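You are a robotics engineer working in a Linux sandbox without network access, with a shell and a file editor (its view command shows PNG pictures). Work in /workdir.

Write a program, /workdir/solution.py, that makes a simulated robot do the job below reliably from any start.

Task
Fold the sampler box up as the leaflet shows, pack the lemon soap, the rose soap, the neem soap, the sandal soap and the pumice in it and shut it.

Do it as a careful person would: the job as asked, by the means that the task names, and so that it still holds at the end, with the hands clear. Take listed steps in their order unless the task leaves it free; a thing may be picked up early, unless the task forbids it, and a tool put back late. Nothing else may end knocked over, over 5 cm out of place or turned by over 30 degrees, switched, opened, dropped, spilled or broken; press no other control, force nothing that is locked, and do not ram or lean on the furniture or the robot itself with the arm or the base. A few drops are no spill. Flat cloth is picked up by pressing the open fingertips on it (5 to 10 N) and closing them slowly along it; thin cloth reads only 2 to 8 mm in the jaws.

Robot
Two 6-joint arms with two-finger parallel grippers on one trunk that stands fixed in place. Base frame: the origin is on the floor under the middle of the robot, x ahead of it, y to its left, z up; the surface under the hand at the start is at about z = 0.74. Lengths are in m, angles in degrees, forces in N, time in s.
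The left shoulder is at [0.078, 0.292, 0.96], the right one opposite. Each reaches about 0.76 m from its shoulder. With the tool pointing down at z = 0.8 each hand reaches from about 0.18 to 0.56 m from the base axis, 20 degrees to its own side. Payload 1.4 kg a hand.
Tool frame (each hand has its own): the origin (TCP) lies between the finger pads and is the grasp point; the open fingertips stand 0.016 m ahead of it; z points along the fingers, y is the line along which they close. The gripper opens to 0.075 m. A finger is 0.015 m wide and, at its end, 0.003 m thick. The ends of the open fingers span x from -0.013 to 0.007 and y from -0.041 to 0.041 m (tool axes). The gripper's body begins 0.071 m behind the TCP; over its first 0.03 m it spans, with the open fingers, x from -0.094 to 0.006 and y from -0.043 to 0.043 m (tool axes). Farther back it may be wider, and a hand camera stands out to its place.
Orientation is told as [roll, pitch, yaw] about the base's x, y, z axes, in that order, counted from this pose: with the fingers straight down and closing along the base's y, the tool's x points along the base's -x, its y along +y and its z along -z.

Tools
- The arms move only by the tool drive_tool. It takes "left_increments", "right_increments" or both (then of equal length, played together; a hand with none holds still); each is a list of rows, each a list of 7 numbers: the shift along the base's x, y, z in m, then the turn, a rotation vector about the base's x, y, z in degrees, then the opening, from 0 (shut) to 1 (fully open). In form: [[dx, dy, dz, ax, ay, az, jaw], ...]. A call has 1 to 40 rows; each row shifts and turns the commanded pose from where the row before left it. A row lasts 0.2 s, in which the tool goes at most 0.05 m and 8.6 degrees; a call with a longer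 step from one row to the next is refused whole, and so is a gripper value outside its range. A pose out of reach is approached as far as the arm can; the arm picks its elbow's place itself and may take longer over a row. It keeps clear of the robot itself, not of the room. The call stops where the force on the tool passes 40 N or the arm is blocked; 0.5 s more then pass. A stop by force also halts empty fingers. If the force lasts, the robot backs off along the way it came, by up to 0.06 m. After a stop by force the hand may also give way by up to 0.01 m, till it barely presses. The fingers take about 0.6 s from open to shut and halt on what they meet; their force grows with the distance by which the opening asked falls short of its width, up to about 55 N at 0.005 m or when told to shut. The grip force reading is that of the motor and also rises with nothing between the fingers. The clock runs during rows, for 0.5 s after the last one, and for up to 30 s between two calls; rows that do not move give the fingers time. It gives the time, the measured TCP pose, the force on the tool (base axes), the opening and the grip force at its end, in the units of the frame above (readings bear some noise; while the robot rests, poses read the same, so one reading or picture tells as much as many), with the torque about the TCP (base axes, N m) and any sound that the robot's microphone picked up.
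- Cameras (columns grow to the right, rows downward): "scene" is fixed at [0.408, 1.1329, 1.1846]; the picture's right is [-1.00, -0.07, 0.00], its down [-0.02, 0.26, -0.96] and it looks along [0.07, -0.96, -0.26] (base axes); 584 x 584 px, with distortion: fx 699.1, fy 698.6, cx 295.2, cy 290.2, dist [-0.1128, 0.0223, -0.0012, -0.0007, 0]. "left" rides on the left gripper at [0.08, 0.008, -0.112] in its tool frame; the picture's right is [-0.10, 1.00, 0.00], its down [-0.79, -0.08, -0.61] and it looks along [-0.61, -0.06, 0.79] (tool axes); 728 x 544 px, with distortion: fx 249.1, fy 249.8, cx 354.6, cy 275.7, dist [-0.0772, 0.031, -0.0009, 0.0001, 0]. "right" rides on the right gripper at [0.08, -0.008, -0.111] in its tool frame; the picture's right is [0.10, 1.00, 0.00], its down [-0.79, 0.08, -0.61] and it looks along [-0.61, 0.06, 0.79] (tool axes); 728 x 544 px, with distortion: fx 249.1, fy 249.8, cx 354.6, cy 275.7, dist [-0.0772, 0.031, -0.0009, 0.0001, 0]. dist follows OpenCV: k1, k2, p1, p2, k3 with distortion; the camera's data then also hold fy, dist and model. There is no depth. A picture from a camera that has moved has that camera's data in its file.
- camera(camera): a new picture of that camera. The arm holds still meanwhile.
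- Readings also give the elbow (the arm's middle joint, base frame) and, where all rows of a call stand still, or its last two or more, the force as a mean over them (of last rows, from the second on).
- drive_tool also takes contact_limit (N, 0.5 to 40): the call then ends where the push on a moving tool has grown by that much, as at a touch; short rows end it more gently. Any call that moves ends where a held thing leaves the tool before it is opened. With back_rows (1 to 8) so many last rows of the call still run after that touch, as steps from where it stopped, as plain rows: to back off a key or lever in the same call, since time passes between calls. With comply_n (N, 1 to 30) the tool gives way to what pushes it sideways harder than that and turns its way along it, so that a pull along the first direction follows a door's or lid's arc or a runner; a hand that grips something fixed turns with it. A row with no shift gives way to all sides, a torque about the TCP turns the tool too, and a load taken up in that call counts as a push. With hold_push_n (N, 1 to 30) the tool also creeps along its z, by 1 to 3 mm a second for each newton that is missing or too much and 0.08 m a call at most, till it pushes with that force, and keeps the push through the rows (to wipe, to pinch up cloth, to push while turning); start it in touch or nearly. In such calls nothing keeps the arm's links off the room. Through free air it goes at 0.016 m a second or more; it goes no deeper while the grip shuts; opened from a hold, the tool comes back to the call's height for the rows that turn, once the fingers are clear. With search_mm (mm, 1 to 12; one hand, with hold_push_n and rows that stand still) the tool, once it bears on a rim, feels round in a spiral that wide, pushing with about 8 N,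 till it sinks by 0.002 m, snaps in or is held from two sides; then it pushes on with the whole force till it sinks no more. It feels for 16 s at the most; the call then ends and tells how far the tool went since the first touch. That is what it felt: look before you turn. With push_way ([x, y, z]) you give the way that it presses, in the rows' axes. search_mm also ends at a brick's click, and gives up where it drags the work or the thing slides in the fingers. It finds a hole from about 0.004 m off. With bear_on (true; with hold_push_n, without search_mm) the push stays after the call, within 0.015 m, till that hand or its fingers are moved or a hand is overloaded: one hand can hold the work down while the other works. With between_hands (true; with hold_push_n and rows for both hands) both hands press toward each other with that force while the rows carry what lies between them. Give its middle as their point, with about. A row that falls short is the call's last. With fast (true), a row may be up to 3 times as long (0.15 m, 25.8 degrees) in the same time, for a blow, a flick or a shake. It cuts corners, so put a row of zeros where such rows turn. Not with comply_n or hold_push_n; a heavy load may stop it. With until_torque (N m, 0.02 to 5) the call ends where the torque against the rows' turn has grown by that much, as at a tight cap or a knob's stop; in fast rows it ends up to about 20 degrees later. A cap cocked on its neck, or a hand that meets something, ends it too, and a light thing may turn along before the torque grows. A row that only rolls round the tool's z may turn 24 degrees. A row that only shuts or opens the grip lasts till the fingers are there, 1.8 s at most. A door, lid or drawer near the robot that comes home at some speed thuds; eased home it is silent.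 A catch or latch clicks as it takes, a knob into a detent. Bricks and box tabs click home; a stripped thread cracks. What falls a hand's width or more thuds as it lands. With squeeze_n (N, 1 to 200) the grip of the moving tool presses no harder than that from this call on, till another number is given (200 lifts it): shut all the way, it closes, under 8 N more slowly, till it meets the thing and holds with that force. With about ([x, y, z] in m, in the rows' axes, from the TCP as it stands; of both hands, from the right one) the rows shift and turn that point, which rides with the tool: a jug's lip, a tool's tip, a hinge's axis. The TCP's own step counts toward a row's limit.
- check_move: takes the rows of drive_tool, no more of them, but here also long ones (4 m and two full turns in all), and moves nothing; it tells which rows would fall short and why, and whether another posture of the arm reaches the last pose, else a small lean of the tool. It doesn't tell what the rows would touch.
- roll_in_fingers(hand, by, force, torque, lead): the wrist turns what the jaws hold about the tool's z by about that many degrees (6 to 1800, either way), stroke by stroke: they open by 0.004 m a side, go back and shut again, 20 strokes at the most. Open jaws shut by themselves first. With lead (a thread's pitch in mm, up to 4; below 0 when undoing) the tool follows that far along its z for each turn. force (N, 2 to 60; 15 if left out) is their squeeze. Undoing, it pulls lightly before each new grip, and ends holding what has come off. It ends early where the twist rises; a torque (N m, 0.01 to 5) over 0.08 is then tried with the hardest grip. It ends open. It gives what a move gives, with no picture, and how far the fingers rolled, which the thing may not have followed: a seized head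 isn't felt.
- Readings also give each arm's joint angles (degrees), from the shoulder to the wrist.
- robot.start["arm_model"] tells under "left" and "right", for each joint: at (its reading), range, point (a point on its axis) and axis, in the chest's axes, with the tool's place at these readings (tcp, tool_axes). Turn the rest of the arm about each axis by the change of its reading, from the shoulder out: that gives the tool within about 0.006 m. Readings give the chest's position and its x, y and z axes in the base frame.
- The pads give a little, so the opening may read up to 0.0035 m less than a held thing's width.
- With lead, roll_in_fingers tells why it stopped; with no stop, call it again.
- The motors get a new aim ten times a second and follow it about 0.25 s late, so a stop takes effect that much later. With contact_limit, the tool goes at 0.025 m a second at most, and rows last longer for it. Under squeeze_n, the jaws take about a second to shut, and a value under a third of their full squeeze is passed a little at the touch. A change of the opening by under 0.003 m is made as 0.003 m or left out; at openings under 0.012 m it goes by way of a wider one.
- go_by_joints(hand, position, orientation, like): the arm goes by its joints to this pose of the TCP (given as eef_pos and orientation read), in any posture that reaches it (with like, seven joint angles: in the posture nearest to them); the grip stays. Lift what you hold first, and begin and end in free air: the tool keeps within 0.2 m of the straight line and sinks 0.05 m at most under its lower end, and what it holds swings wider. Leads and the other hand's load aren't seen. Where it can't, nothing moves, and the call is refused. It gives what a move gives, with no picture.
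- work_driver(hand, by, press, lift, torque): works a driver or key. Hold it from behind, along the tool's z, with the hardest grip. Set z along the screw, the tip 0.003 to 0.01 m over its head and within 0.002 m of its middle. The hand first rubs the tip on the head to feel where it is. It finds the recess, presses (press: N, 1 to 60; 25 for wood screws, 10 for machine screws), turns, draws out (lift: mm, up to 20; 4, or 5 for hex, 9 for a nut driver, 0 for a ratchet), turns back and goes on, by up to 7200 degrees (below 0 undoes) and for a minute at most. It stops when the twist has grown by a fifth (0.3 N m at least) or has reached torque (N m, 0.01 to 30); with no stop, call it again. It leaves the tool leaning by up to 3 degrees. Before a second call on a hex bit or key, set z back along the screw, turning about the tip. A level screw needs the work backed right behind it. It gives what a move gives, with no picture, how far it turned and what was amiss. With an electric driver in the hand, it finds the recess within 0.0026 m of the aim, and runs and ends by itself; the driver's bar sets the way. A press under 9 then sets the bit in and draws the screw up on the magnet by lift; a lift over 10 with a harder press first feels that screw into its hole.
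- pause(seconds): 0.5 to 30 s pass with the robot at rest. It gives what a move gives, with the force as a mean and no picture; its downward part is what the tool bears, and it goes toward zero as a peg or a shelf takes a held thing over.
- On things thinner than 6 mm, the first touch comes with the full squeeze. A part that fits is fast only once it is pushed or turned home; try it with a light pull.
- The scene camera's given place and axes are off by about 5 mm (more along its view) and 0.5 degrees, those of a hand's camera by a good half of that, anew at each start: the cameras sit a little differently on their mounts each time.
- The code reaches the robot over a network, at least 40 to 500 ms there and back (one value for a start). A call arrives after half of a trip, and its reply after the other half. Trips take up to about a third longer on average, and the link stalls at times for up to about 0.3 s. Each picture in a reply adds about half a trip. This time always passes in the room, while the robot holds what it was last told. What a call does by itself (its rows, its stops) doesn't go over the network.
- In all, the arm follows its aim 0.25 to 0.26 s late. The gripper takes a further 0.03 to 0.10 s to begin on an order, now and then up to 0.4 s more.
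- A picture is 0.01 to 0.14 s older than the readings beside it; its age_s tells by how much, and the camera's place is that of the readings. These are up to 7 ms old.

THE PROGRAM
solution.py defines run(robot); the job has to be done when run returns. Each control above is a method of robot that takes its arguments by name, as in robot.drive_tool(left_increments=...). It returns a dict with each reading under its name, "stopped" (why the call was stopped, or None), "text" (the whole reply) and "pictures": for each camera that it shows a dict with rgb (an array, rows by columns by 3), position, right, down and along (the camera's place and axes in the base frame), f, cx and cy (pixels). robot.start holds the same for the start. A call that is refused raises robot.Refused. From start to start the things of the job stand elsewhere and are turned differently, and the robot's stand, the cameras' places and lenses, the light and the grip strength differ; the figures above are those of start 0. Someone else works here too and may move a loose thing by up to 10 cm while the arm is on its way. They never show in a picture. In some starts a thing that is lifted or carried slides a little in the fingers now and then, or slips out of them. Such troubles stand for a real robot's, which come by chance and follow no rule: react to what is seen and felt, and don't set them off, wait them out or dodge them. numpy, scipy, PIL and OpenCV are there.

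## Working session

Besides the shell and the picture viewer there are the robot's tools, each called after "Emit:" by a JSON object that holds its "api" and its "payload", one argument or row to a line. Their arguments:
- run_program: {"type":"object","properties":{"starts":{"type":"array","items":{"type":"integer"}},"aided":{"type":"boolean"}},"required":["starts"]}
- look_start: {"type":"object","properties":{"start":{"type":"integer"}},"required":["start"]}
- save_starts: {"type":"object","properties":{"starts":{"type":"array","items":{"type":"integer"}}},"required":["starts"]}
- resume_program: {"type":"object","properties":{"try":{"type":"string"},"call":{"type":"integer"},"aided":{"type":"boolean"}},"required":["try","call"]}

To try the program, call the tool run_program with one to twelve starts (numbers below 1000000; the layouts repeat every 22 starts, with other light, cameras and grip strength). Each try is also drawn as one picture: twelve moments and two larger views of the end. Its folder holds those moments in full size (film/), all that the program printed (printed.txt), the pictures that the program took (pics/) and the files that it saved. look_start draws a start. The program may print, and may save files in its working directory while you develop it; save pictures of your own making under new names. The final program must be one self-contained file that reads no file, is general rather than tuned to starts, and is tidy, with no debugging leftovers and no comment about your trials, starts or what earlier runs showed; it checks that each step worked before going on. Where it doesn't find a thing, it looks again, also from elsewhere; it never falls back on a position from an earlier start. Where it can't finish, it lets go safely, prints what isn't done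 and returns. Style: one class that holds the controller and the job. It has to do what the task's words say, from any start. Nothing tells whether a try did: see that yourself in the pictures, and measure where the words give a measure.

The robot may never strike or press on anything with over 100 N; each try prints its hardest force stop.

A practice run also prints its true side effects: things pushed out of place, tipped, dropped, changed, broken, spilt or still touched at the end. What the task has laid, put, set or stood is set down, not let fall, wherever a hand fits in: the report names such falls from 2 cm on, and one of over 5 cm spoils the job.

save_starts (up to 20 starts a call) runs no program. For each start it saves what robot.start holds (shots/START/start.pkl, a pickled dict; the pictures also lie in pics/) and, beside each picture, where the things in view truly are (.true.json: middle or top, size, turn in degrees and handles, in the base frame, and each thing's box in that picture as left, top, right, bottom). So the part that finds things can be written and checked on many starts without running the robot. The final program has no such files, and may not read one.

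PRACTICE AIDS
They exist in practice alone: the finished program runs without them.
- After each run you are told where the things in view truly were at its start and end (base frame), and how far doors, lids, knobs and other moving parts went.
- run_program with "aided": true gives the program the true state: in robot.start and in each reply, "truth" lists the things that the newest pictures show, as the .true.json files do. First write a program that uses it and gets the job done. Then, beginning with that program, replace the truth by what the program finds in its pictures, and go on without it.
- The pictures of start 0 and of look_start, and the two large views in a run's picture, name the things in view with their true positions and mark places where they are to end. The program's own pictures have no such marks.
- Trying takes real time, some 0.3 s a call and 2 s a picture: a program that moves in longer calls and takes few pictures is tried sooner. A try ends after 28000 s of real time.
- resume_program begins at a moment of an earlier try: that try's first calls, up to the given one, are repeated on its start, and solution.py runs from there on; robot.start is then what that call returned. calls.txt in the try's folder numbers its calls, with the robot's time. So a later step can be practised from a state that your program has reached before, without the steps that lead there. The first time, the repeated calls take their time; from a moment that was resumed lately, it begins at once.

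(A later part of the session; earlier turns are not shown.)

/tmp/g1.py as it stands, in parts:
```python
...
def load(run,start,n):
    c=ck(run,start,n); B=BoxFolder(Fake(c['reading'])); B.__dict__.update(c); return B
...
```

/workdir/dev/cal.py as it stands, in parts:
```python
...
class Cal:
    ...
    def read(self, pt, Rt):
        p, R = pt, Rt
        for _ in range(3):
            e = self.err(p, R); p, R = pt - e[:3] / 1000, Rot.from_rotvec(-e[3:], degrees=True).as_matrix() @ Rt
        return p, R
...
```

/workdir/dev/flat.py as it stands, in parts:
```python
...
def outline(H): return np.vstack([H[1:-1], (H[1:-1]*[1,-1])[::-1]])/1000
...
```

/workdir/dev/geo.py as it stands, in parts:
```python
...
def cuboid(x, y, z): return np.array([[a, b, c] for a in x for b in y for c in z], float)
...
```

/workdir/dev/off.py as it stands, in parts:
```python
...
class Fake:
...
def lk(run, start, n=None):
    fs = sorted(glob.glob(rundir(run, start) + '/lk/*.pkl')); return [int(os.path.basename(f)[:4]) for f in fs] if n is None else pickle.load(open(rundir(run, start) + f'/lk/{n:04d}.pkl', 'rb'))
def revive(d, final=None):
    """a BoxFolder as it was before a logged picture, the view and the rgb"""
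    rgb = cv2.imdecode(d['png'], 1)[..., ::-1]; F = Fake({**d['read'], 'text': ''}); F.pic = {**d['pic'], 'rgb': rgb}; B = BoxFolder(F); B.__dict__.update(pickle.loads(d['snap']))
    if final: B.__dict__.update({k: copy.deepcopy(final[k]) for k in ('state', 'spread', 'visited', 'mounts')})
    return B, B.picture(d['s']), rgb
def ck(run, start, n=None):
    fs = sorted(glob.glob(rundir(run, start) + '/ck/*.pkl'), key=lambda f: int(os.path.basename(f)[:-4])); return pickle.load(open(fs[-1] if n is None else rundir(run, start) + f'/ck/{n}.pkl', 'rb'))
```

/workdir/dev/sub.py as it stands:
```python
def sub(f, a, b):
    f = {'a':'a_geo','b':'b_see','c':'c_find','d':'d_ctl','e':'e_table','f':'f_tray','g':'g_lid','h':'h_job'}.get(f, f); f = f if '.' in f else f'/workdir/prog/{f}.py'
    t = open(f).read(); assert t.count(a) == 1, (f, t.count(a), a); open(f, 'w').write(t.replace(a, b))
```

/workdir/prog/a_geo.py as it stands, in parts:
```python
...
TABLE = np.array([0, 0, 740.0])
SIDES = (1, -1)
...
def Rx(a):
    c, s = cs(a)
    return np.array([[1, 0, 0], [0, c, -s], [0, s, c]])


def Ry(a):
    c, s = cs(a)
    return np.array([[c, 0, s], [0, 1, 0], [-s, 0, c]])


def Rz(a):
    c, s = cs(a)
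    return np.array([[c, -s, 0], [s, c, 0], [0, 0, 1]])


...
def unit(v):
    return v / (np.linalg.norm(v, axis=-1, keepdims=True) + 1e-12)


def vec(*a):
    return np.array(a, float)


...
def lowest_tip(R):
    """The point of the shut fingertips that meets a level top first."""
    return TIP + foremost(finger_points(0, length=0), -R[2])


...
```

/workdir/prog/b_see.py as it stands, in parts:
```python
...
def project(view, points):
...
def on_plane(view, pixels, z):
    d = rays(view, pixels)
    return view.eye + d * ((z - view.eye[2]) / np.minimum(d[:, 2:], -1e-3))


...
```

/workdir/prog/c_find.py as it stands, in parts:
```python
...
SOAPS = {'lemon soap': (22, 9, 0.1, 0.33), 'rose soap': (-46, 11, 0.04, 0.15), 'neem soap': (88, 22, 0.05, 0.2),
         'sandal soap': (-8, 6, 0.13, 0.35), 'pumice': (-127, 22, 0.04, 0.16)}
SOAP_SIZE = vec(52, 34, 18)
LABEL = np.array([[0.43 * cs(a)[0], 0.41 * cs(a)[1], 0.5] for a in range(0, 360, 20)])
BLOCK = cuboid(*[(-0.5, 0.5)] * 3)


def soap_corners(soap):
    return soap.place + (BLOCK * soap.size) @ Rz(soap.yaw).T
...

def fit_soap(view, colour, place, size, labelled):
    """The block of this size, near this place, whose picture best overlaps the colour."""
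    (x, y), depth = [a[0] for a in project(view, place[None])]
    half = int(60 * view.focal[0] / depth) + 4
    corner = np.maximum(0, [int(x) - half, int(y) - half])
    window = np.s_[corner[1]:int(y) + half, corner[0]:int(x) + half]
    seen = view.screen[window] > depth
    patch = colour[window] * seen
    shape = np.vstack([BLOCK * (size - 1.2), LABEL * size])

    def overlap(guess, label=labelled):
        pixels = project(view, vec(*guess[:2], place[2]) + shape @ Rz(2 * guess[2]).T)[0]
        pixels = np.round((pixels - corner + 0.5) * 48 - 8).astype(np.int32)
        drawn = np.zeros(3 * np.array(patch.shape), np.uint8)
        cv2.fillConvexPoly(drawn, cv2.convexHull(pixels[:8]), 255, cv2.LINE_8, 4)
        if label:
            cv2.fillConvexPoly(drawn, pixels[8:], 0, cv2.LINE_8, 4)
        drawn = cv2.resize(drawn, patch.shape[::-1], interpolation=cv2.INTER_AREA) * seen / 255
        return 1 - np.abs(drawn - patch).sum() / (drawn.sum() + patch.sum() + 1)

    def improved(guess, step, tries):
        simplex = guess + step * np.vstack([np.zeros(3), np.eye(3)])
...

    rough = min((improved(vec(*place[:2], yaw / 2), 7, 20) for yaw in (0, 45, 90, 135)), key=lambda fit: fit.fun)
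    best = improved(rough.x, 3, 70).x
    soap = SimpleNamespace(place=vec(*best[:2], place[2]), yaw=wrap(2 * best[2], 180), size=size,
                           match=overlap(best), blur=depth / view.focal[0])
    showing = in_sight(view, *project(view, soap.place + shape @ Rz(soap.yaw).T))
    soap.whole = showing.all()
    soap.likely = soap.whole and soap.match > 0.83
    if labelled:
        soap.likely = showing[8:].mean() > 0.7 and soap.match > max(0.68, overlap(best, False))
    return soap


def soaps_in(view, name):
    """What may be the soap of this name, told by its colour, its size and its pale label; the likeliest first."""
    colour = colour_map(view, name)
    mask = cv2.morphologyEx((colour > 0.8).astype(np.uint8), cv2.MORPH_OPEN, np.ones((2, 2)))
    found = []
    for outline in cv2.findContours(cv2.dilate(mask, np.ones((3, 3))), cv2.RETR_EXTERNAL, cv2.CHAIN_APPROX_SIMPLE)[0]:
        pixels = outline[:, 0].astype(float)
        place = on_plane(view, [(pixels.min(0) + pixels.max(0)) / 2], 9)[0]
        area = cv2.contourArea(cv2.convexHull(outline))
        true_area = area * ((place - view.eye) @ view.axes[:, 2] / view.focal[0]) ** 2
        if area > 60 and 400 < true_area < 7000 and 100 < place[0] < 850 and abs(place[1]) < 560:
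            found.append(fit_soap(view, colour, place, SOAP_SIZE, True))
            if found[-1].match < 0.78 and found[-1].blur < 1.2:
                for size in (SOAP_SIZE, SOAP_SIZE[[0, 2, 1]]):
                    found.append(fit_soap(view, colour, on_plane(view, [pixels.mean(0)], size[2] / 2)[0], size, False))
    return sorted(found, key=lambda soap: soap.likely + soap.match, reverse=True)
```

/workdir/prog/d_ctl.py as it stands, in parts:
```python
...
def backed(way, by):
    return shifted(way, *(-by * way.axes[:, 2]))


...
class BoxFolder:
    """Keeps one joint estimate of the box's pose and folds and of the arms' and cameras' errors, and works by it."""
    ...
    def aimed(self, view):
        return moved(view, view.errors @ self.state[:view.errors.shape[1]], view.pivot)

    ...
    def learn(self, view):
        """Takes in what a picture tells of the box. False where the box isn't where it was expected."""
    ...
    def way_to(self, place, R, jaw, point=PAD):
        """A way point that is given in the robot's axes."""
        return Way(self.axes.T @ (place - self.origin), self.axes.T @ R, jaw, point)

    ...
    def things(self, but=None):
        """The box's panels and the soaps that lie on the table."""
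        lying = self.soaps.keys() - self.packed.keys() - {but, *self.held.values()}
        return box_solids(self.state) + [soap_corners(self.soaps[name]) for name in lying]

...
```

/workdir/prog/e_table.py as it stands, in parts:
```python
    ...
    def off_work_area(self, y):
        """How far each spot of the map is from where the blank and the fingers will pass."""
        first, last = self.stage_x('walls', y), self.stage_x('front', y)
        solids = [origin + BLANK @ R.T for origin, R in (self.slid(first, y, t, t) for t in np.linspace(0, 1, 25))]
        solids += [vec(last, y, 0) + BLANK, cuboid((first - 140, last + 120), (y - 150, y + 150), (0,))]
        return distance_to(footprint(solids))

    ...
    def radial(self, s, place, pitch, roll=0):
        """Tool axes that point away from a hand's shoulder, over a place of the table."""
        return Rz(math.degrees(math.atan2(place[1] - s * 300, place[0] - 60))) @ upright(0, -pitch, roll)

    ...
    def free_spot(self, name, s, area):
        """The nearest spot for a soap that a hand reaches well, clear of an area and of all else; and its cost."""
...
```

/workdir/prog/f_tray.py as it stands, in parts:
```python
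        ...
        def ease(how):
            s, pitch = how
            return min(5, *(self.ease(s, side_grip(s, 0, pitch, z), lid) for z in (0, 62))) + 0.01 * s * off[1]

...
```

View /workdir/v/a.png

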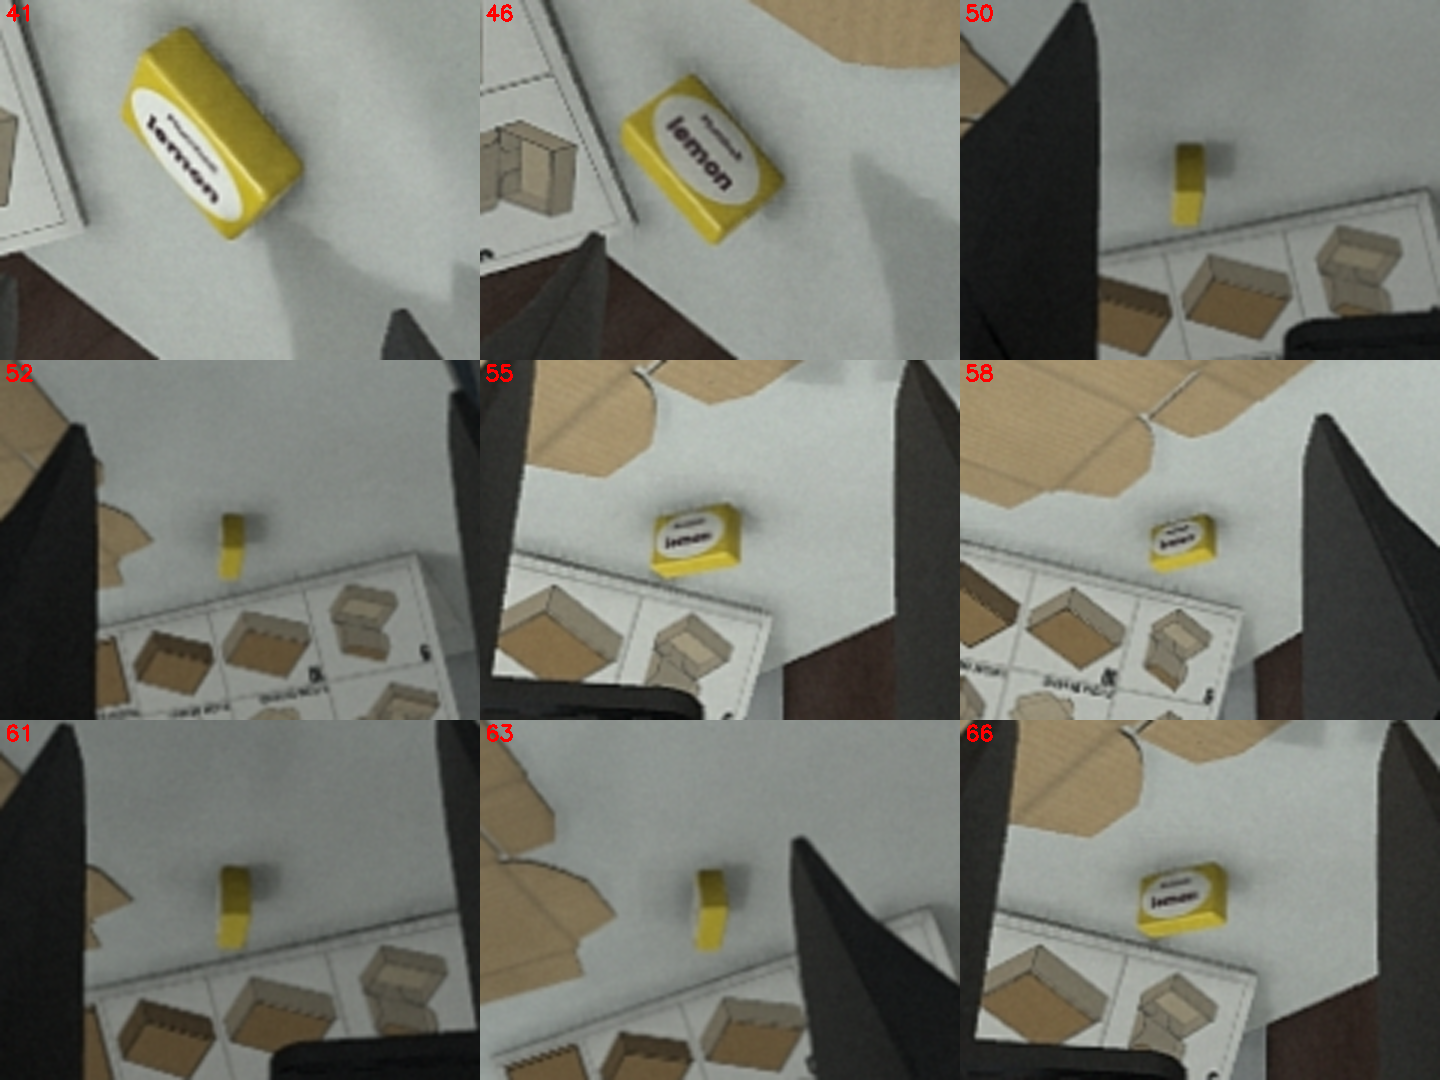

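```bash
cd /workdir && for f in $(grep -l "slide_soap" runs/*/log.txt); do echo $f; grep "slide_soap.*SPOT" $f | cut -c1-170 | head -8; done; grep -n "def lowest_tip" -A8 prog/a_geo.py; grep -n "def upright" -A12 prog/a_geo.py; python3 - <<'E'
import pickle
L=pickle.load(open('/workdir/dev/layouts.pkl','rb'))
print(type(L), (list(L.items())[:1] if isinstance(L,dict) else L[:1]))
E
```

```text
runs/088_start11/log.txt
#53 t80 slide_soap:13<shift_soap:5 SPOT sandal soap box 178/196 m0.88 [ 225. -298.] -10 h18 true [ 220. -306.    9.] -10  [367,-115,-175 e+3,+9,+0.7]
#57 t87 slide_soap:21<shift_soap:5 SPOT sandal soap box 194/200 m0.86 [ 306. -329.] -10 h18 true [ 300. -338.    9.] -10  [367,-115,-175 e+3,+9,+0.8]
runs/090_start11/log.txt
#53 t79 slide_soap:13<shift_soap:5 SPOT sandal soap box 177/195 m0.88 [ 225. -298.] -10 h18 true [ 220. -306.    9.] -10  [367,-115,-175 e+3,+9,+0.7]
#57 t86 slide_soap:21<shift_soap:5 SPOT sandal soap box 197/201 m0.86 [ 306. -329.] -11 h18 true [ 300. -338.    9.] -10  [367,-115,-175 e+3,+9,+0.8]
runs/090_start14/log.txt
#404 t808 slide_soap:13<shift_soap:5 SPOT lemon soap box 0/64 m0.93 [708.  11.] -32 h18 true [709.  11.   9.] -33  [384,-53,39 e-16,-42,-41.4] B6(42) L9(-19) P58 wl100 wr
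#408 t817 slide_soap:21<shift_soap:5 SPOT lemon soap box 2/78 m0.93 [708.  13.] -32 h18 true [709.  11.   9.] -33  [274,-71,24 e+94,-24,-26.4] B9(42) L9(-19) P46(58) wl10
#410 t820 slide_soap:13<shift_soap:5 SPOT lemon soap box 0/12 m0.95 [708.  13.] -32 h18 true [709.  11.   9.] -33  [281,-71,29 e+87,-24,-31.4] B6(42) L8(-19) P46(58) wl10
#414 t828 slide_soap:21<shift_soap:5 SPOT lemon soap box 2/67 m0.95 [712.  15.] -33 h18 true [710.  12.   9.] -33  [281,-71,29 e+87,-24,-31.4] B6(42) L8(-19) P46(58) wl10
#418 t837 slide_soap:13<shift_soap:5 SPOT lemon soap box 0/39 m0.88 [705.   8.] -36 h18 true [710.  12.   9.] -33  [281,-71,29 e+87,-24,-31.4] B6~(42) L8(-19) P46(58) wl1
#422 t846 slide_soap:21<shift_soap:5 SPOT lemon soap box 2/71 m0.89 [705.   9.] -35 h18 true [710.  11.   9.] -33  [266,-75,35 e+102,-20,-37.4] B6(42) L8(-19) P57 wl100 w
#426 t854 slide_soap:13<shift_soap:5 SPOT lemon soap box 3/30 m0.93 [709.  10.] -34 h18 true [710.  11.   9.] -33  [266,-75,35 e+102,-20,-37.4] B6(42) L8(-19) P57 wl100 w
#430 t863 slide_soap:21<shift_soap:5 SPOT lemon soap box 1/76 m0.93 [710.  13.] -34 h18 true [710.  11.   9.] -33  [266,-75,35 e+102,-20,-37.4] B6(42) L8(-19) P57 wl100 w
runs/090_start2/log.txt
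#464 t867 slide_soap:13<shift_soap:5 SPOT neem soap box 0/0 m0.87 [215. 156.] -48 h18 true [218. 152.   9.] -48  [343,-87,1 e+0,+2,-0.5] B28~(25) L24~ P56~ wl100~ wr100~(
#468 t873 slide_soap:21<shift_soap:5 SPOT neem soap box 23/23 m0.87 [274. 160.] -48 h18 true [276. 156.   9.] -49  [343,-87,1 e+0,+2,-0.5] B28~(25) L24~ P56~ wl100 wr100~
runs/090_start3/log.txt
#475 t945 slide_soap:13<shift_soap:5 SPOT sandal soap box 0/0 m0.83 [ 685. -243.] -53 h18 true [ 687. -238.    9.] -54  [373,-51,0 e-1,-6,-0.3] B34~ L33 P58 wl102~ wr101
#479 t953 slide_soap:21<shift_soap:5 SPOT sandal soap box 0/0 m0.82 [ 587. -246.] -51 h18 true [ 586. -238.    9.] -54  [373,-51,0 e-1,-6,-0.3] B34 L33 P58 wl102~ wr101
runs/091_start14/log.txt
#33 t45 slide_soap:18<shift_soap:5 SPOT lemon soap box 48/48 m0.88 [698.   5.] -29 h18 true [709.  11.   9.] -33  [453,-155,-10 e-7,-4,+0.2]
#40 t54 slide_soap:26<shift_soap:5 SPOT lemon soap box 51/51 m0.86 [626.  46.] -30 h18 true [637.  51.   9.] -35  [453,-155,-10 e-7,-4,+0.2]
runs/092_start11/log.txt
#29 t43 slide_soap:18<shift_soap:5 SPOT sandal soap box 180/199 m0.88 [ 226. -298.] -10 h18 true [ 220. -306.    9.] -10  [367,-115,-175 e+3,+9,+0.8]
#33 t50 slide_soap:29<shift_soap:5 SPOT rose soap box 194/200 m0.89 [ 350. -300.] 20 h18 true [ 345. -310.    9.] 20  [367,-115,-175 e+3,+9,+0.8]
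#34 t50 slide_soap:29<shift_soap:5 SPOT sandal soap box 194/200 m0.89 [ 302. -333.] -5 h18 true [ 296. -342.    9.] -6  [367,-115,-175 e+3,+9,+0.8]
runs/092_start14/log.txt
#41 t59 slide_soap:18<shift_soap:5 SPOT lemon soap box 45/46 m0.88 [698.   6.] -30 h18 true [709.  11.   9.] -33  [453,-155,-10 e-7,-4,+0.2]
#45 t68 slide_soap:29<shift_soap:5 SPOT lemon soap box 65/65 m0.89 [623.  32.] -29 h18 true [635.  37.   9.] -33  [453,-155,-10 e-7,-4,+0.2]
runs/093_start11/log.txt
#29 t43 slide_soap:17<shift_soap:5 SPOT sandal soap box 180/199 m0.88 [ 225. -298.] -10 h18 true [ 220. -306.    9.] -10  [367,-115,-175 e+3,+9,+0.7]
#33 t50 slide_soap:28<shift_soap:5 SPOT rose soap box 193/200 m0.89 [ 350. -299.] 22 h18 true [ 344. -309.    9.] 21  [367,-115,-175 e+3,+9,+0.8]
#34 t50 slide_soap:28<shift_soap:5 SPOT sandal soap box 192/200 m0.89 [ 303. -333.] -5 h18 true [ 296. -342.    9.] -6  [367,-115,-175 e+3,+9,+0.8]
#51 t92 slide_soap:17<shift_soap:5 SPOT lemon soap box 40/40 None true [207. 114.   9.] -47  [367,-115,-175 e+2,+10,+0.6]
#52 t92 slide_soap:28<shift_soap:5 SPOT neem soap box 39/41 m0.79 [265. 180.] -39 h18 true [266. 172.   9.] -41  [367,-115,-175 e+2,+10,+0.6]
#53 t92 slide_soap:28<shift_soap:5 SPOT lemon soap box 41/41 None true [207. 114.   9.] -47  [367,-115,-175 e+2,+10,+0.6]
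#56 t95 slide_soap:17<shift_soap:5 SPOT lemon soap box 41/43 m0.89 [207. 121.] -47 h18 true [207. 114.   9.] -47  [367,-115,-175 e+3,+10,+0.8]
#64 t118 slide_soap:17<shift_soap:5 SPOT lemon soap box 39/39 None true [207. 114.   9.] -47  [367,-115,-175 e+3,+10,+0.8]
runs/093_start15/log.txt
#41 t70 slide_soap:17<shift_soap:5 SPOT neem soap box 74/84 m0.92 [210. 194.] -2 h18 true [210. 196.   9.] -2  [322,-90,8 e-3,-5,-0.3]
#45 t77 slide_soap:28<shift_soap:5 SPOT lemon soap box 139/140 None true [262. 107.   9.] -75  [322,-90,8 e-3,-5,-0.3]
#46 t77 slide_soap:28<shift_soap:5 SPOT neem soap box 139/140 m0.89 [277. 200.] -2 h18 true [278. 202.   9.] -2  [322,-90,8 e-3,-5,-0.3]
runs/097_start11/log.txt
#29 t43 slide_soap:20<shift_soap:5 SPOT sandal soap box 178/185 m0.88 [ 225. -298.] -10 h18 true [ 220. -306.    9.] -10  [367,-115,-175 e+3,+9,+0.7]
#34 t52 slide_soap:33<shift_soap:5 SPOT rose soap box 192/199 m0.91 [ 348. -299.] 21 h18 true [ 343. -309.    9.] 21  [367,-115,-175 e+3,+9,+0.8]
#35 t52 slide_soap:33<shift_soap:5 SPOT sandal soap box 194/200 m0.88 [ 299. -333.] -5 h18 true [ 293. -342.    9.] -6  [367,-115,-175 e+3,+9,+0.8]
runs/097_start2/log.txt
#65 t93 slide_soap:20<shift_soap:5 SPOT neem soap box 26/27 m0.85 [216. 155.] -48 h18 true [218. 152.   9.] -48  [464,-68,174 e-2,+4,-0.4]
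#70 t101 slide_soap:33<shift_soap:5 SPOT lemon soap box 107/108 m0.78 [328. 197.] -51 h18 true [330. 193.   9.] -51  [464,-68,174 e-2,+4,-0.3]
#71 t101 slide_soap:33<shift_soap:5 SPOT neem soap box 108/108 m0.87 [298. 179.] -51 h18 true [300. 176.   9.] -51  [464,-68,174 e-2,+4,-0.3]
runs/097_start3/log.txt
#30 t46 slide_soap:20<shift_soap:5 SPOT sandal soap box 23/23 m0.84 [ 685. -247.] -54 h18 true [ 687. -238.    9.] -54  [401,-44,0 e-4,-7,+0.3]
#35 t55 slide_soap:33<shift_soap:5 SPOT sandal soap box 13/13 m0.81 [ 601. -288.] -53 h18 true [ 601. -276.    9.] -54  [401,-44,0 e-4,-7,+0.3]
runs/101_start25/log.txt
#29 t40 slide_soap:20<shift_soap:5 SPOT sandal soap box 83/84 m0.89 [ 682. -240.] -54 h18 true [ 687. -238.    9.] -54  [401,-44,0 e-5,-3,+0.4]
#34 t49 slide_soap:33<shift_soap:5 SPOT sandal soap box 144/146 m0.87 [ 595. -282.] -53 h18 true [ 600. -279.    9.] -54  [401,-44,0 e-5,-3,+0.4]
runs/106_start18/log.txt
#33 t47 slide_soap:20<shift_soap:5 SPOT sandal soap box 165/175 m0.91 [ 257. -263.] 40 h18 true [ 249. -272.    9.] 41  [294,-65,-16 e+9,+7,-0.3]
#38 t54 slide_soap:33<shift_soap:5 SPOT sandal soap box 181/185 m0.91 [ 288. -284.] 40 h18 true [ 281. -293.    9.] 41  [294,-65,-16 e+9,+7,-0.3]
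runs/106_start24/log.txt
#65 t97 slide_soap:20<shift_soap:5 SPOT neem soap box 30/30 m0.85 [214. 156.] -47 h18 true [218. 152.   9.] -48  [464,-67,174 e-3,+5,-0.1]
#70 t106 slide_soap:33<shift_soap:5 SPOT lemon soap box 103/105 m0.76 [324. 197.] -51 h18 true [328. 192.   9.] -51  [464,-67,174 e-3,+5,-0.1]
#71 t106 slide_soap:33<shift_soap:5 SPOT neem soap box 104/104 m0.88 [293. 181.] -51 h18 true [297. 176.   9.] -51  [464,-67,174 e-3,+5,-0.1]
runs/106_start33/log.txt
#29 t44 slide_soap:20<shift_soap:5 SPOT sandal soap box 187/187 m0.86 [ 221. -306.] -10 h18 true [ 220. -306.    9.] -10  [367,-115,-175 e-0,+1,+0.6]
#34 t53 slide_soap:33<shift_soap:5 SPOT rose soap box 188/194 m0.90 [ 346. -310.] 28 h18 true [ 344. -311.    9.] 27  [367,-115,-175 e-0,+1,+0.6]
#35 t53 slide_soap:33<shift_soap:5 SPOT sandal soap box 189/193 m0.87 [ 300. -343.] -7 h18 true [ 297. -344.    9.] -8  [367,-115,-175 e-0,+1,+0.6]
runs/106_start47/log.txt
#30 t46 slide_soap:20<shift_soap:5 SPOT sandal soap box 96/97 m0.91 [ 686. -247.] -54 h18 true [ 687. -238.    9.] -54  [401,-44,0 e-1,-9,+0.2]
#35 t57 slide_soap:33<shift_soap:5 SPOT sandal soap box 135/136 m0.89 [ 587. -242.] -55 h18 true [ 588. -233.    9.] -54  [401,-44,0 e-1,-9,+0.2]
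runs/107_start36/log.txt
#41 t69 slide_soap:20<shift_soap:5 SPOT lemon soap box 106/110 m0.93 [700.  14.] -32 h18 true [709.  11.   9.] -33  [453,-155,-10 e-9,+5,-0.0]
#46 t80 slide_soap:33<shift_soap:5 SPOT lemon soap box 106/109 m0.93 [644. -41.] -32 h18 true [654. -49.   9.] -33  [452,-157,-11 e-8,+7,+1.0]
runs/117_start69/log.txt
#29 t38 slide_soap:20<shift_soap:10 SPOT sandal soap box 78/78 m0.88 [ 684. -245.] -54 h18 true [ 687. -238.    9.] -54  [401,-44,0 e-1,-4,+0.0]
#34 t47 slide_soap:27<shift_soap:10 SPOT sandal soap box 141/142 m0.86 [ 596. -286.] -53 h18 true [ 600. -280.    9.] -54  [401,-44,0 e-1,-4,+0.0]
runs/117_start80/log.txt
#41 t68 slide_soap:20<shift_soap:10 SPOT lemon soap box 56/66 m0.95 [715.  -1.] -34 h18 true [709.  11.   9.] -33  [453,-155,-10 e+2,-9,-0.5]
#46 t80 slide_soap:27<shift_soap:10 SPOT lemon soap box 114/116 None true [696. -10.  17.] -33  [453,-155,-10 e+3,-9,-0.5]
runs/117_start84/log.txt
#30 t44 slide_soap:20<shift_soap:10 SPOT sandal soap box 160/169 m0.88 [ 258. -271.] 41 h18 true [ 249. -272.    9.] 41  [294,-65,-16 e+7,+1,+0.7]
#35 t51 slide_soap:27<shift_soap:10 SPOT sandal soap box 174/181 m0.87 [ 294. -281.] 41 h18 true [ 285. -283.    9.] 41  [294,-65,-16 e+8,+1,+0.7]
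192:def lowest_tip(R):
193-    """The point of the shut fingertips that meets a level top first."""
194-    return TIP + foremost(finger_points(0, length=0), -R[2])
195-
196-
197-def arm_solids(s, q, p, R, jaw):
198-    """The gripper at pose p, R and the links of its arm."""
199-    places, axes = chain(s, q)
200-    links = [places[4] + WRIST_MOTOR @ axes[3].T, places[3] + WRIST_LINK @ axes[3].T, places[2] + FOREARM @ axes[2].T]
204:def upright(lean=0, pitch=0, yaw=0):
205-    """Fingers down, closing along v; the hand leans to the left by lean and toward the lid by pitch."""
206-    return Ry(pitch) @ Rx(-lean) @ Rz(yaw) @ DOWN
207-
208-
209-def sideways(s, lean, pitch=0):
210-    """Fingers down, closing along u, camera outward; the hand leans out to its own side."""
211-    return upright(s * lean, pitch, -90 * s)
212-
213-
214-# ---------------------------------------------------------------- the box
215-
216-def mirrored(half):
<class 'dict'> [(0, {'sampler box': {'name': 'sampler box', 'centre': [0.43, -0.001, 0.741], 'size': [0.163, 0.129, 0.003], 'yaw': -89.0, 'tilt': 0, 'foot_top_z': [0.74, 0.743], 'box': [209, 210, 318, 278]}, 'lemon soap': {'name': 'lemon soap', 'centre': [0.334, 0.197, 0.749], 'size': [0.052, 0.034, 0.018], 'yaw': 147.0, 'tilt': 0, 'foot_top_z': [0.74, 0.758], 'box': [354, 164, 390, 207]}, 'sampler box inside': {'name': 'sampler box inside', 'top': [0.432, -0.001, 0.743], 'size': [0.136, 0.092], 'yaw': -89.0}, 'rose soap': {'name': 'rose soap', 'centre': [0.461, -0.211, 0.749], 'size': [0.052, 0.034, 0.018], 'yaw': -100.0, 'tilt': 0, 'foot_top_z': [0.74, 0.758], 'box': [153, 262, 188, 282]}, 'neem soap': {'name': 'neem soap', 'centre': [0.627, 0.235, 0.749], 'size': [0.052, 0.034, 0.018], 'yaw': 140.0, 'tilt': 0, 'foot_top_z': [0.74, 0.758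], 'box': [382, 302, 409, 324]}, 'sandal soap': {'name': 'sandal soap', 'centre': [0.368, -0.192, 0.749], 'size': [0.052, 0.034, 0.018], 'yaw': -151.0, 'tilt': 0, 'foot_top_z': [0.74, 0.758], 'box': [130, 213, 171, 247]}, 'pumice': {'name': 'pumice', 'centre': [0.493, 0.192, 0.749], 'size': [0.052, 0.034, 0.018], 'yaw': -55.0, 'tilt': 0, 'foot_top_z': [0.74, 0.758], 'box': [358, 254, 390, 282]}, 'sampler box right front ear': {'name': 'sampler box right front ear', 'centre': [0.341, -0.108, 0.741], 'handles': [[0.318, -0.104, 0.741]], 'moves': 'turns', 'axis': [-0.01, 1.0, 0.0], 'pivot': [0.37, -0.108, 0.741], 'now': -0.0, 'shut_open': [90.0, 0.0], 'box': [172, 188, 209, 226]}, 'sampler box wall top': {'name': 'sampler box wall top', 'centre': [0.313, -0.002, 0.741], 'moves': 'turns', 'axis': [-0.01, 1.0, 0.0], 'pivot': [0.316, -0.002, 0.741], 'now': -0.0, 'shut_open': [90.0, 0.0], 'box': [195, 175, 291, 193]}, 'sampler box front wall': {'name': 'sampler box front wall', 'centre': [0.341, -0.002, 0.741], 'moves': 'turns', 'axis': [-0.01, 1.0, 0.0], 'pivot': [0.365, -0.002, 0.741], 'now': -0.0, 'shut_open': [90.0, 0.0], 'box': [194, 179, 301, 221]}, 'sampler box inner wall': {'name': 'sampler box inner wall', 'centre': [0.285, -0.002, 0.741], 'handles': [[0.269, -0.002, 0.741]], 'moves': 'turns', 'axis': [-0.01, 1.0, 0.0], 'pivot': [0.31, -0.002, 0.741], 'now': -0.0, 'shut_open': [90.0, 0.0], 'box': [181, 142, 291, 190]}, 'sampler box right side': {'name': 'sampler box right side', 'centre': [0.431, -0.107, 0.741], 'moves': 'turns', 'axis': [-1.0, -0.01, 0.0], 'pivot': [0.431, -0.082, 0.741], 'now': -0.0, 'shut_open': [90.0, 0.0], 'box': [184, 222, 239, 279]}, 'sampler box right back ear': {'name': 'sampler box right back ear', 'centre': [0.52, -0.106, 0.741], 'handles':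 [[0.541, -0.102, 0.741]], 'moves': 'turns', 'axis': [0.01, -1.0, 0.0], 'pivot': [0.492, -0.107, 0.741], 'now': 0.0, 'shut_open': [90.0, 0.0], 'box': [217, 277, 247, 298]}, 'sampler box left front ear': {'name': 'sampler box left front ear', 'centre': [0.339, 0.104, 0.741], 'handles': [[0.316, 0.094, 0.741]], 'moves': 'turns', 'axis': [-0.01, 1.0, 0.0], 'pivot': [0.368, 0.105, 0.741], 'now': -0.0, 'shut_open': [90.0, 0.0], 'box': [294, 172, 330, 212]}, 'sampler box back wall': {'name': 'sampler box back wall', 'centre': [0.519, 0.0, 0.741], 'moves': 'turns', 'axis': [0.01, -1.0, 0.0], 'pivot': [0.495, 0.0, 0.741], 'now': -0.0, 'shut_open': [90.0, 0.0], 'box': [239, 271, 322, 295]}, 'sampler box left side': {'name': 'sampler box left side', 'centre': [0.429, 0.105, 0.741], 'moves': 'turns', 'axis': [1.0, 0.01, 0.0], 'pivot': [0.429, 0.081, 0.741], 'now': -0.0, 'shut_open': [90.0, 0.0], 'box': [302, 208, 341, 269]}})]
```

```bash
cd /workdir && python3 - <<'E'
exec(open('/workdir/dev/sub.py').read())
sub('c','''BLOCK = cuboid(*[(-0.5, 0.5)] * 3)
''','''BLOCK = cuboid(*[(-0.5, 0.5)] * 3)
# How a soap rests: with its label up, or tipped onto the label, a side or an end.
LABEL_UP, TIPPED = np.eye(3), [Rx(180), Rx(90), Rx(-90), Ry(90), Ry(-90)]
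''')
sub('c','''def fit_soap(view, colour, place, size, labelled):
    """The block of this size, near this place, whose picture best overlaps the colour."""
    (x, y), depth''','''def fit_soap(view, colour, pixel, rest):
    """The soap that rests this way, near this pixel, whose picture best overlaps the colour."""
    size = np.abs(rest @ SOAP_SIZE)
    place = on_plane(view, [pixel], size[2] / 2)[0]
    (x, y), depth''')
sub('c','''    shape = np.vstack([BLOCK * (size - 1.2), LABEL * size])

    def overlap(guess, label=labelled):
        pixels = project(view, vec(*guess[:2], place[2]) + shape @ Rz(2 * guess[2]).T)[0]
        pixels = np.round((pixels - corner + 0.5) * 48 - 8).astype(np.int32)
''','''    shape = np.vstack([BLOCK * (SOAP_SIZE - 1.2), LABEL * SOAP_SIZE]) @ rest.T

    def overlap(guess, label=True):
        middle, R = vec(*guess[:2], place[2]), Rz(2 * guess[2])
        pixels = np.round((project(view, middle + shape @ R.T)[0] - corner + 0.5) * 48 - 8).astype(np.int32)
''')
sub('c','''        if label:
            cv2''','''        if label and (view.eye - middle) @ R @ rest[:, 2] > SOAP_SIZE[2] / 2:
            cv2''')
sub('c','''    if labelled:
        soap.likely''','''    if rest is LABEL_UP:
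        soap.likely''')
sub('c','''        pixels = outline[:, 0].astype(float)
        place = on_plane(view, [(pixels.min(0) + pixels.max(0)) / 2], 9)[0]
''','''        pixel = (outline[:, 0].min(0) + outline[:, 0].max(0)) / 2
        place = on_plane(view, [pixel], 9)[0]
''')
sub('c','''            found.append(fit_soap(view, colour, place, SOAP_SIZE, True))
            if found[-1].match < 0.78 and found[-1].blur < 1.2:
                for size in (SOAP_SIZE, SOAP_SIZE[[0, 2, 1]]):
                    found.append(fit_soap(view, colour, on_plane(view, [pixels.mean(0)], size[2] / 2)[0], size, False))
''','''            fits = [fit_soap(view, colour, pixel, LABEL_UP)]
            if fits[0].match < 0.78 and fits[0].blur < 2.2:
                fits += [fit_soap(view, colour, pixel, rest) for rest in TIPPED]
            found += fits
''')
E
cat > /tmp/q2.py <<'E'
exec(open('/workdir/dev/off.py').read())
for n in (41,46,50,52,55,58,61,63,66):
    d=lk(117,80,n); B,v,rgb=revive(d); B.learn(v); a=B.aimed(v); t0=time.time()
    f=soaps_in(a,'lemon soap')
    print(n,d['s'],'%.1f'%(time.time()-t0),[f"{o.place.round()} {o.yaw:.0f} m{o.match:.2f} b{o.blur:.1f} {int(o.whole)}{int(o.likely)}" for o in f[:3]])
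E
python3 /tmp/q2.py; ls -d runs/*/lk | wc -l; ls -d runs/*/lk | tail -50 | tr '\n' ' '; nproc
```

```text
41 -1 0.0 ['[715.  -1.   9.] -34 m0.95 b0.8 11']
46 -1 0.1 ['[701. -22.  17.] -36 m0.91 b1.1 11', '[701. -22.  17.] -36 m0.91 b1.1 11', '[748.  26.   9.] -25 m0.60 b1.2 10']
50 1 0.1 ['[701. -24.  17.] -34 m0.94 b1.8 11', '[700. -23.  17.] -33 m0.93 b1.8 11', '[690. -17.  26.] 58 m0.83 b1.8 10']
52 1 0.0 ['[724. -25.   9.] -33 m0.52 b2.5 10']
55 -1 0.1 ['[700. -23.  17.] -35 m0.87 b1.8 11', '[700. -23.  17.] -35 m0.87 b1.8 11', '[754.   5.   9.] -41 m0.63 b1.8 10']
58 -1 0.0 ['[746.   4.   9.] -39 m0.66 b2.4 10']
61 1 0.1 ['[700. -21.  17.] -34 m0.94 b1.8 11', '[702. -21.  17.] -31 m0.93 b1.8 11', '[694. -16.  26.] 61 m0.83 b1.8 10']
63 1 0.1 ['[699. -22.  17.] -33 m0.92 b2.0 11', '[700. -23.  17.] -34 m0.92 b2.0 11', '[686. -16.  26.] 55 m0.83 b2.0 10']
66 -1 0.1 ['[699. -22.  17.] -32 m0.87 b1.8 11', '[700. -22.  17.] -30 m0.87 b1.8 11', '[660. -36.  26.] 51 m0.62 b1.7 10']
120
runs/093_start6/lk runs/094_start1/lk runs/095_start1/lk runs/096_start1/lk runs/097_start11/lk runs/097_start2/lk runs/097_start21/lk runs/097_start3/lk runs/097_start5/lk runs/097_start7/lk runs/097_start8/lk runs/097_start9/lk runs/098_start9/lk runs/099_start9/lk runs/100_start9/lk runs/101_start10/lk runs/101_start12/lk runs/101_start16/lk runs/101_start17/lk runs/101_start21/lk runs/101_start23/lk runs/101_start25/lk runs/101_start27/lk runs/102_start25/lk runs/103_start25/lk runs/104_start25/lk runs/105_start25/lk runs/106_start18/lk runs/106_start19/lk runs/106_start20/lk runs/106_start24/lk runs/106_start33/lk runs/106_start43/lk runs/106_start44/lk runs/106_start47/lk runs/107_start26/lk runs/107_start30/lk runs/107_start35/lk runs/107_start36/lk runs/111_start26/lk runs/112_start26/lk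 runs/116_start154/lk runs/116_start155/lk runs/116_start161/lk runs/117_start69/lk runs/117_start70/lk runs/117_start78/lk runs/117_start80/lk runs/117_start84/lk runs/117_start87/lk 2
```

```bash
cd /workdir && cat > /tmp/q3.py <<'E'
exec(open('/workdir/dev/off.py').read())
k=int(sys.argv[1]); dirs=[d for d in sorted(glob.glob('/workdir/runs/10[167]_*')+glob.glob('/workdir/runs/11[67]_*')) if not d.endswith('start80')][k::2]
tot=0
for dd in dirs:
    for f in sorted(glob.glob(dd+'/lk/*.pkl')):
        d=pickle.load(open(f,'rb')); n=int(os.path.basename(f)[:4])
        if not ('spot' in d['where'] or 7<n<28): continue
        try: B,v,rgb=revive(d)
        except Exception as e: print('skip',f,repr(e)); break
        B.learn(v); a=B.aimed(v)
        for name in SOAPS:
            if name in B.held.values(): continue
            fs=soaps_in(a,name)
            if fs and fs[0].likely:
                tot+=1; o=fs[0]; t=d['ts'].get(name)
                c=np.array(t['centre'])*1000-TABLE if t else vec(0,0,0)
                if o.size[2]>20 or np.linalg.norm((o.place-c)[:2])>30:
                    print(os.path.basename(dd),n,d['s'],name,[f"{o.place.round()} {o.yaw:.0f} m{o.match:.2f} b{o.blur:.1f} {int(o.whole)}{int(o.likely)}" for o in fs[:1]+[q for q in fs if q.size[2]<20][:1]],c.round(),flush=True)
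print('total',tot)
E
(timeout 560 python3 /tmp/q3.py 0 > /tmp/q3_0.txt 2>&1 &) ; timeout 560 python3 /tmp/q3.py 1 > /tmp/q3_1.txt 2>&1; sleep 5; wc -l /tmp/q3_?.txt; cat /tmp/q3_?.txt | head -70
```

```text
  1 /tmp/q3_0.txt
  4 /tmp/q3_1.txt
  5 total
total 774
106_start43 65 1 rose soap ['[ 522. -440.    9.] 45 m0.94 b2.1 11', '[ 522. -440.    9.] 45 m0.94 b2.1 11'] [ 522. -410.    9.]
116_start155 26 1 sandal soap ['[ 297. -349.    9.] 17 m0.69 b1.9 11', '[ 297. -349.    9.] 17 m0.69 b1.9 11'] [ 311. -318.    9.]
117_start78 391 -1 sandal soap ['[ 679. -549.    9.] -60 m0.74 b0.9 11', '[ 679. -549.    9.] -60 m0.74 b0.9 11'] [403. -61.  12.]
total 853
```

```bash
cd /workdir && grep -n "def inverse" -A32 prog/a_geo.py; cat > /tmp/q4.py <<'E'
exec(open('/workdir/dev/off.py').read())
for run,st,n in ((117,80,38),(107,36,38),(117,69,27)):
    c=ck(run,st,n); F=Fake({**c['reading']}); B=BoxFolder(F); B.__dict__.update(c)
    name='lemon soap' if st!=69 else 'sandal soap'
    ob=B.things(but=name); area=B.off_work_area(B.work_y)
    for s in SIDES:
        spot=B.free_spot(name,s,area)[0]; d=unit(spot-B.soaps[name].place*(1,1,0)); print(st,s,spot,d)
        for pitch in (30,38,44,50,56):
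            row=[]
            for roll in (0,60,-60,90,-90):
                R=B.radial(s,B.soaps[name].place,pitch,roll)
                e=[]
                for lead in (0,6):
                    w=B.way_to(B.soaps[name].place*(1,1,2)-lead*d,R,0,lowest_tip(R)); e.append(min(B.ease(s,backed(w,by),ob) for by in (0,75)))
                row.append('%5.1f/%5.1f'%tuple(e))
            print('   ',pitch,*row)
E
python3 /tmp/q4.py
```

```text
132:def inverse(s, p, R):
133-    """The joint angles for a pose, and how many degrees they keep from their limits (below 0: out of reach)."""
134-    w = p - R @ FLANGE_TO_TCP - vec(60, 300 * s, 220)
135-    heading = math.degrees(math.atan2(w[1], w[0]))
136-    M = Rz(-heading) @ R
137-    sway = -math.degrees(math.asin(max(-1, min(1, M[1, 2]))))
138-    pitch = math.degrees(math.atan2(M[0, 2], M[2, 2])) % 360
139-    N = (Ry(pitch) @ Rx(sway)).T @ M
140-    roll = math.degrees(math.atan2(N[1, 0], N[0, 0]))
141-    out, up = math.hypot(w[0], w[1]) - 20 - 74 * cs(pitch)[1], w[2] - 74 * cs(pitch)[0]
142-    upper, lower = 264, math.hypot(60, 245)
143-    k = (out * out + up * up - upper * upper - lower * lower) / (2 * upper * lower)
144-    bend = math.acos(max(-1, min(1, k)))
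145-    q2 = math.degrees(math.atan2(out, up) - math.atan2(lower * math.sin(bend), upper + lower * math.cos(bend)))
146-    q3 = math.degrees(bend + math.atan2(60, 245))
147-    q = vec(-s * heading, q2, q3, pitch - q2 - q3, 90 - s * sway, -s * roll)
148-    stretch = math.degrees(bend) - 15 if k < 1 else -15 - 300 * (k - 1)
149-    return q, min((q - JOINT_LOW).min(), (JOINT_HIGH - q).min(), stretch)
150-
151-
152-def jacobian(s, q, point):
153-    """The shift of a point of the tool, per radian of each joint, and each joint's axis."""
154-    places, (R1, _, _, R4, _, R6) = chain(s, q)
155-    axes = np.array([-s * EZ, R1[:, 1], R1[:, 1], R1[:, 1], -s * R4[:, 0], -s * R6[:, 2]])
156-    return np.cross(axes, places[5] + R6 @ (FLANGE_TO_TCP + point) - places), axes
157-
158-
159-def error_modes(s, q):
160-    """How the tool's true pose may differ from its reading: joint offsets, the arm's and the tool's mounting."""
161-    p, R = forward(s, q)
162-    shifts, axes = jacobian(s, q, np.zeros(3))
163-    joints = np.c_[np.radians(shifts), axes] * vec(1.5, 1.5, 1.5, 4, 4, 4)[:, None]
164-    lean = np.c_[np.radians(np.cross([EX, EY], p - vec(60, 300 * s, 180))), [EX, EY]] * 0.7
80 1 [328. 148.   0.] [-0.9  0.4  0. ]
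    30 -244.1/-260.3 -194.6/-210.3 -194.6/-210.2 -143.2/-158.4 -142.8/-157.9
    38 -154.7/-170.0 -113.5/-128.4 -113.4/-128.1 -69.7/-84.1 -69.3/-83.6
    44 -95.0/-109.7 -60.2/-74.5 -60.0/-74.2 -20.8/-32.5 -20.6/-31.8
    50 -42.3/-56.4   3.7/-24.1   3.8/-23.9   9.4/  9.4   9.4/  9.4
    56 -18.7/-18.7   8.5/  8.5   8.5/  8.5   5.8/  5.8   5.8/  5.8
80 -1 [ 340. -336.    0.] [-0.7 -0.7  0. ]
    30 -242.1/-257.6 -190.2/-205.5 -193.4/-208.1 -137.1/-151.8 -141.2/-155.4
    38 -152.5/-167.2 -109.5/-124.0 -111.7/-125.6 -64.3/-78.3 -67.3/-80.8
    44 -92.7/-106.8 -56.6/-70.5 -58.0/-71.4   2.0/-26.8   0.9/-28.1
    50 -39.9/-53.4   5.4/-21.6   5.2/-21.6   9.4/  9.4   9.4/  9.4
    56 -18.7/-18.7   8.5/  8.5   8.5/  8.5   5.8/  5.8   5.8/  5.8
36 1 [308. 160.   0.] [-0.9  0.4  0. ]
    30 -239.7/-255.9 -187.4/-203.1 -190.9/-206.4 -134.5/-149.6 -138.1/-153.1
    38 -150.5/-165.7 -106.7/-121.5 -109.8/-124.5 -61.8/-76.1 -65.0/-79.1
    44 -90.8/-105.4 -53.8/-68.0 -56.5/-70.6   2.9/-25.2   1.5/-27.5
    50 -35.7/-52.1   6.3/-20.4   5.3/-21.8   9.4/  9.4   9.4/  9.4
    56 -18.7/-18.7   8.5/  8.5   8.5/  8.5   5.8/  5.8   5.8/  5.8
36 -1 [ 332. -324.    0.] [-0.7 -0.7  0. ]
    30 -238.4/-253.9 -186.1/-201.3 -188.8/-203.5 -132.5/-147.2 -135.6/-149.8
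    38 -149.0/-163.6 -105.3/-119.7 -107.6/-121.5 -59.8/-73.7 -62.5/-75.8
    44 -89.2/-103.2 -52.3/-66.1 -54.3/-67.6   4.4/-23.1   3.3/-24.3
    50 -31.9/-49.9   7.5/  1.2   6.8/  0.5   9.4/  9.4   9.4/  9.4
    56 -18.7/-18.7   8.5/  8.5   8.5/  8.5   5.8/  5.8   5.8/  5.8
69 1 [296. 136.   0.] [-0.7  0.7  0. ]
    30 -578.4/-597.7 -515.2/-533.8 -520.6/-539.4 -451.9/-470.0 -457.5/-475.8
    38 -471.8/-490.1 -418.0/-435.8 -423.2/-441.1 -363.5/-380.8 -368.9/-386.3
    44 -399.9/-417.6 -353.5/-370.7 -358.5/-375.9 -306.4/-323.2 -311.6/-328.5
    50 -335.7/-352.9 -297.2/-313.8 -302.0/-318.8 -258.0/-274.3 -263.0/-279.4
    56 -280.1/-296.7 -249.6/-265.8 -254.2/-270.5 -218.8/-234.6 -223.6/-239.5
69 -1 [ 464. -368.    0.] [-0.9 -0.5  0. ]
    30 -99.4/-112.8 -53.7/-67.0 -53.6/-66.0   7.2/  1.2   7.3/  1.8
    38   1.5/-26.5   9.4/  9.4   9.4/  9.4   9.4/  9.4   9.4/  9.4
    44   9.4/  9.4   9.4/  9.4   9.4/  9.4   9.4/  9.4   9.4/  9.4
    50  -2.6/ -2.6   9.4/  9.4   9.4/  9.4   9.4/  9.4   9.4/  9.4
    56 -18.7/-18.7   8.5/  8.5   8.5/  8.5   5.8/  5.8   5.8/  5.8
```

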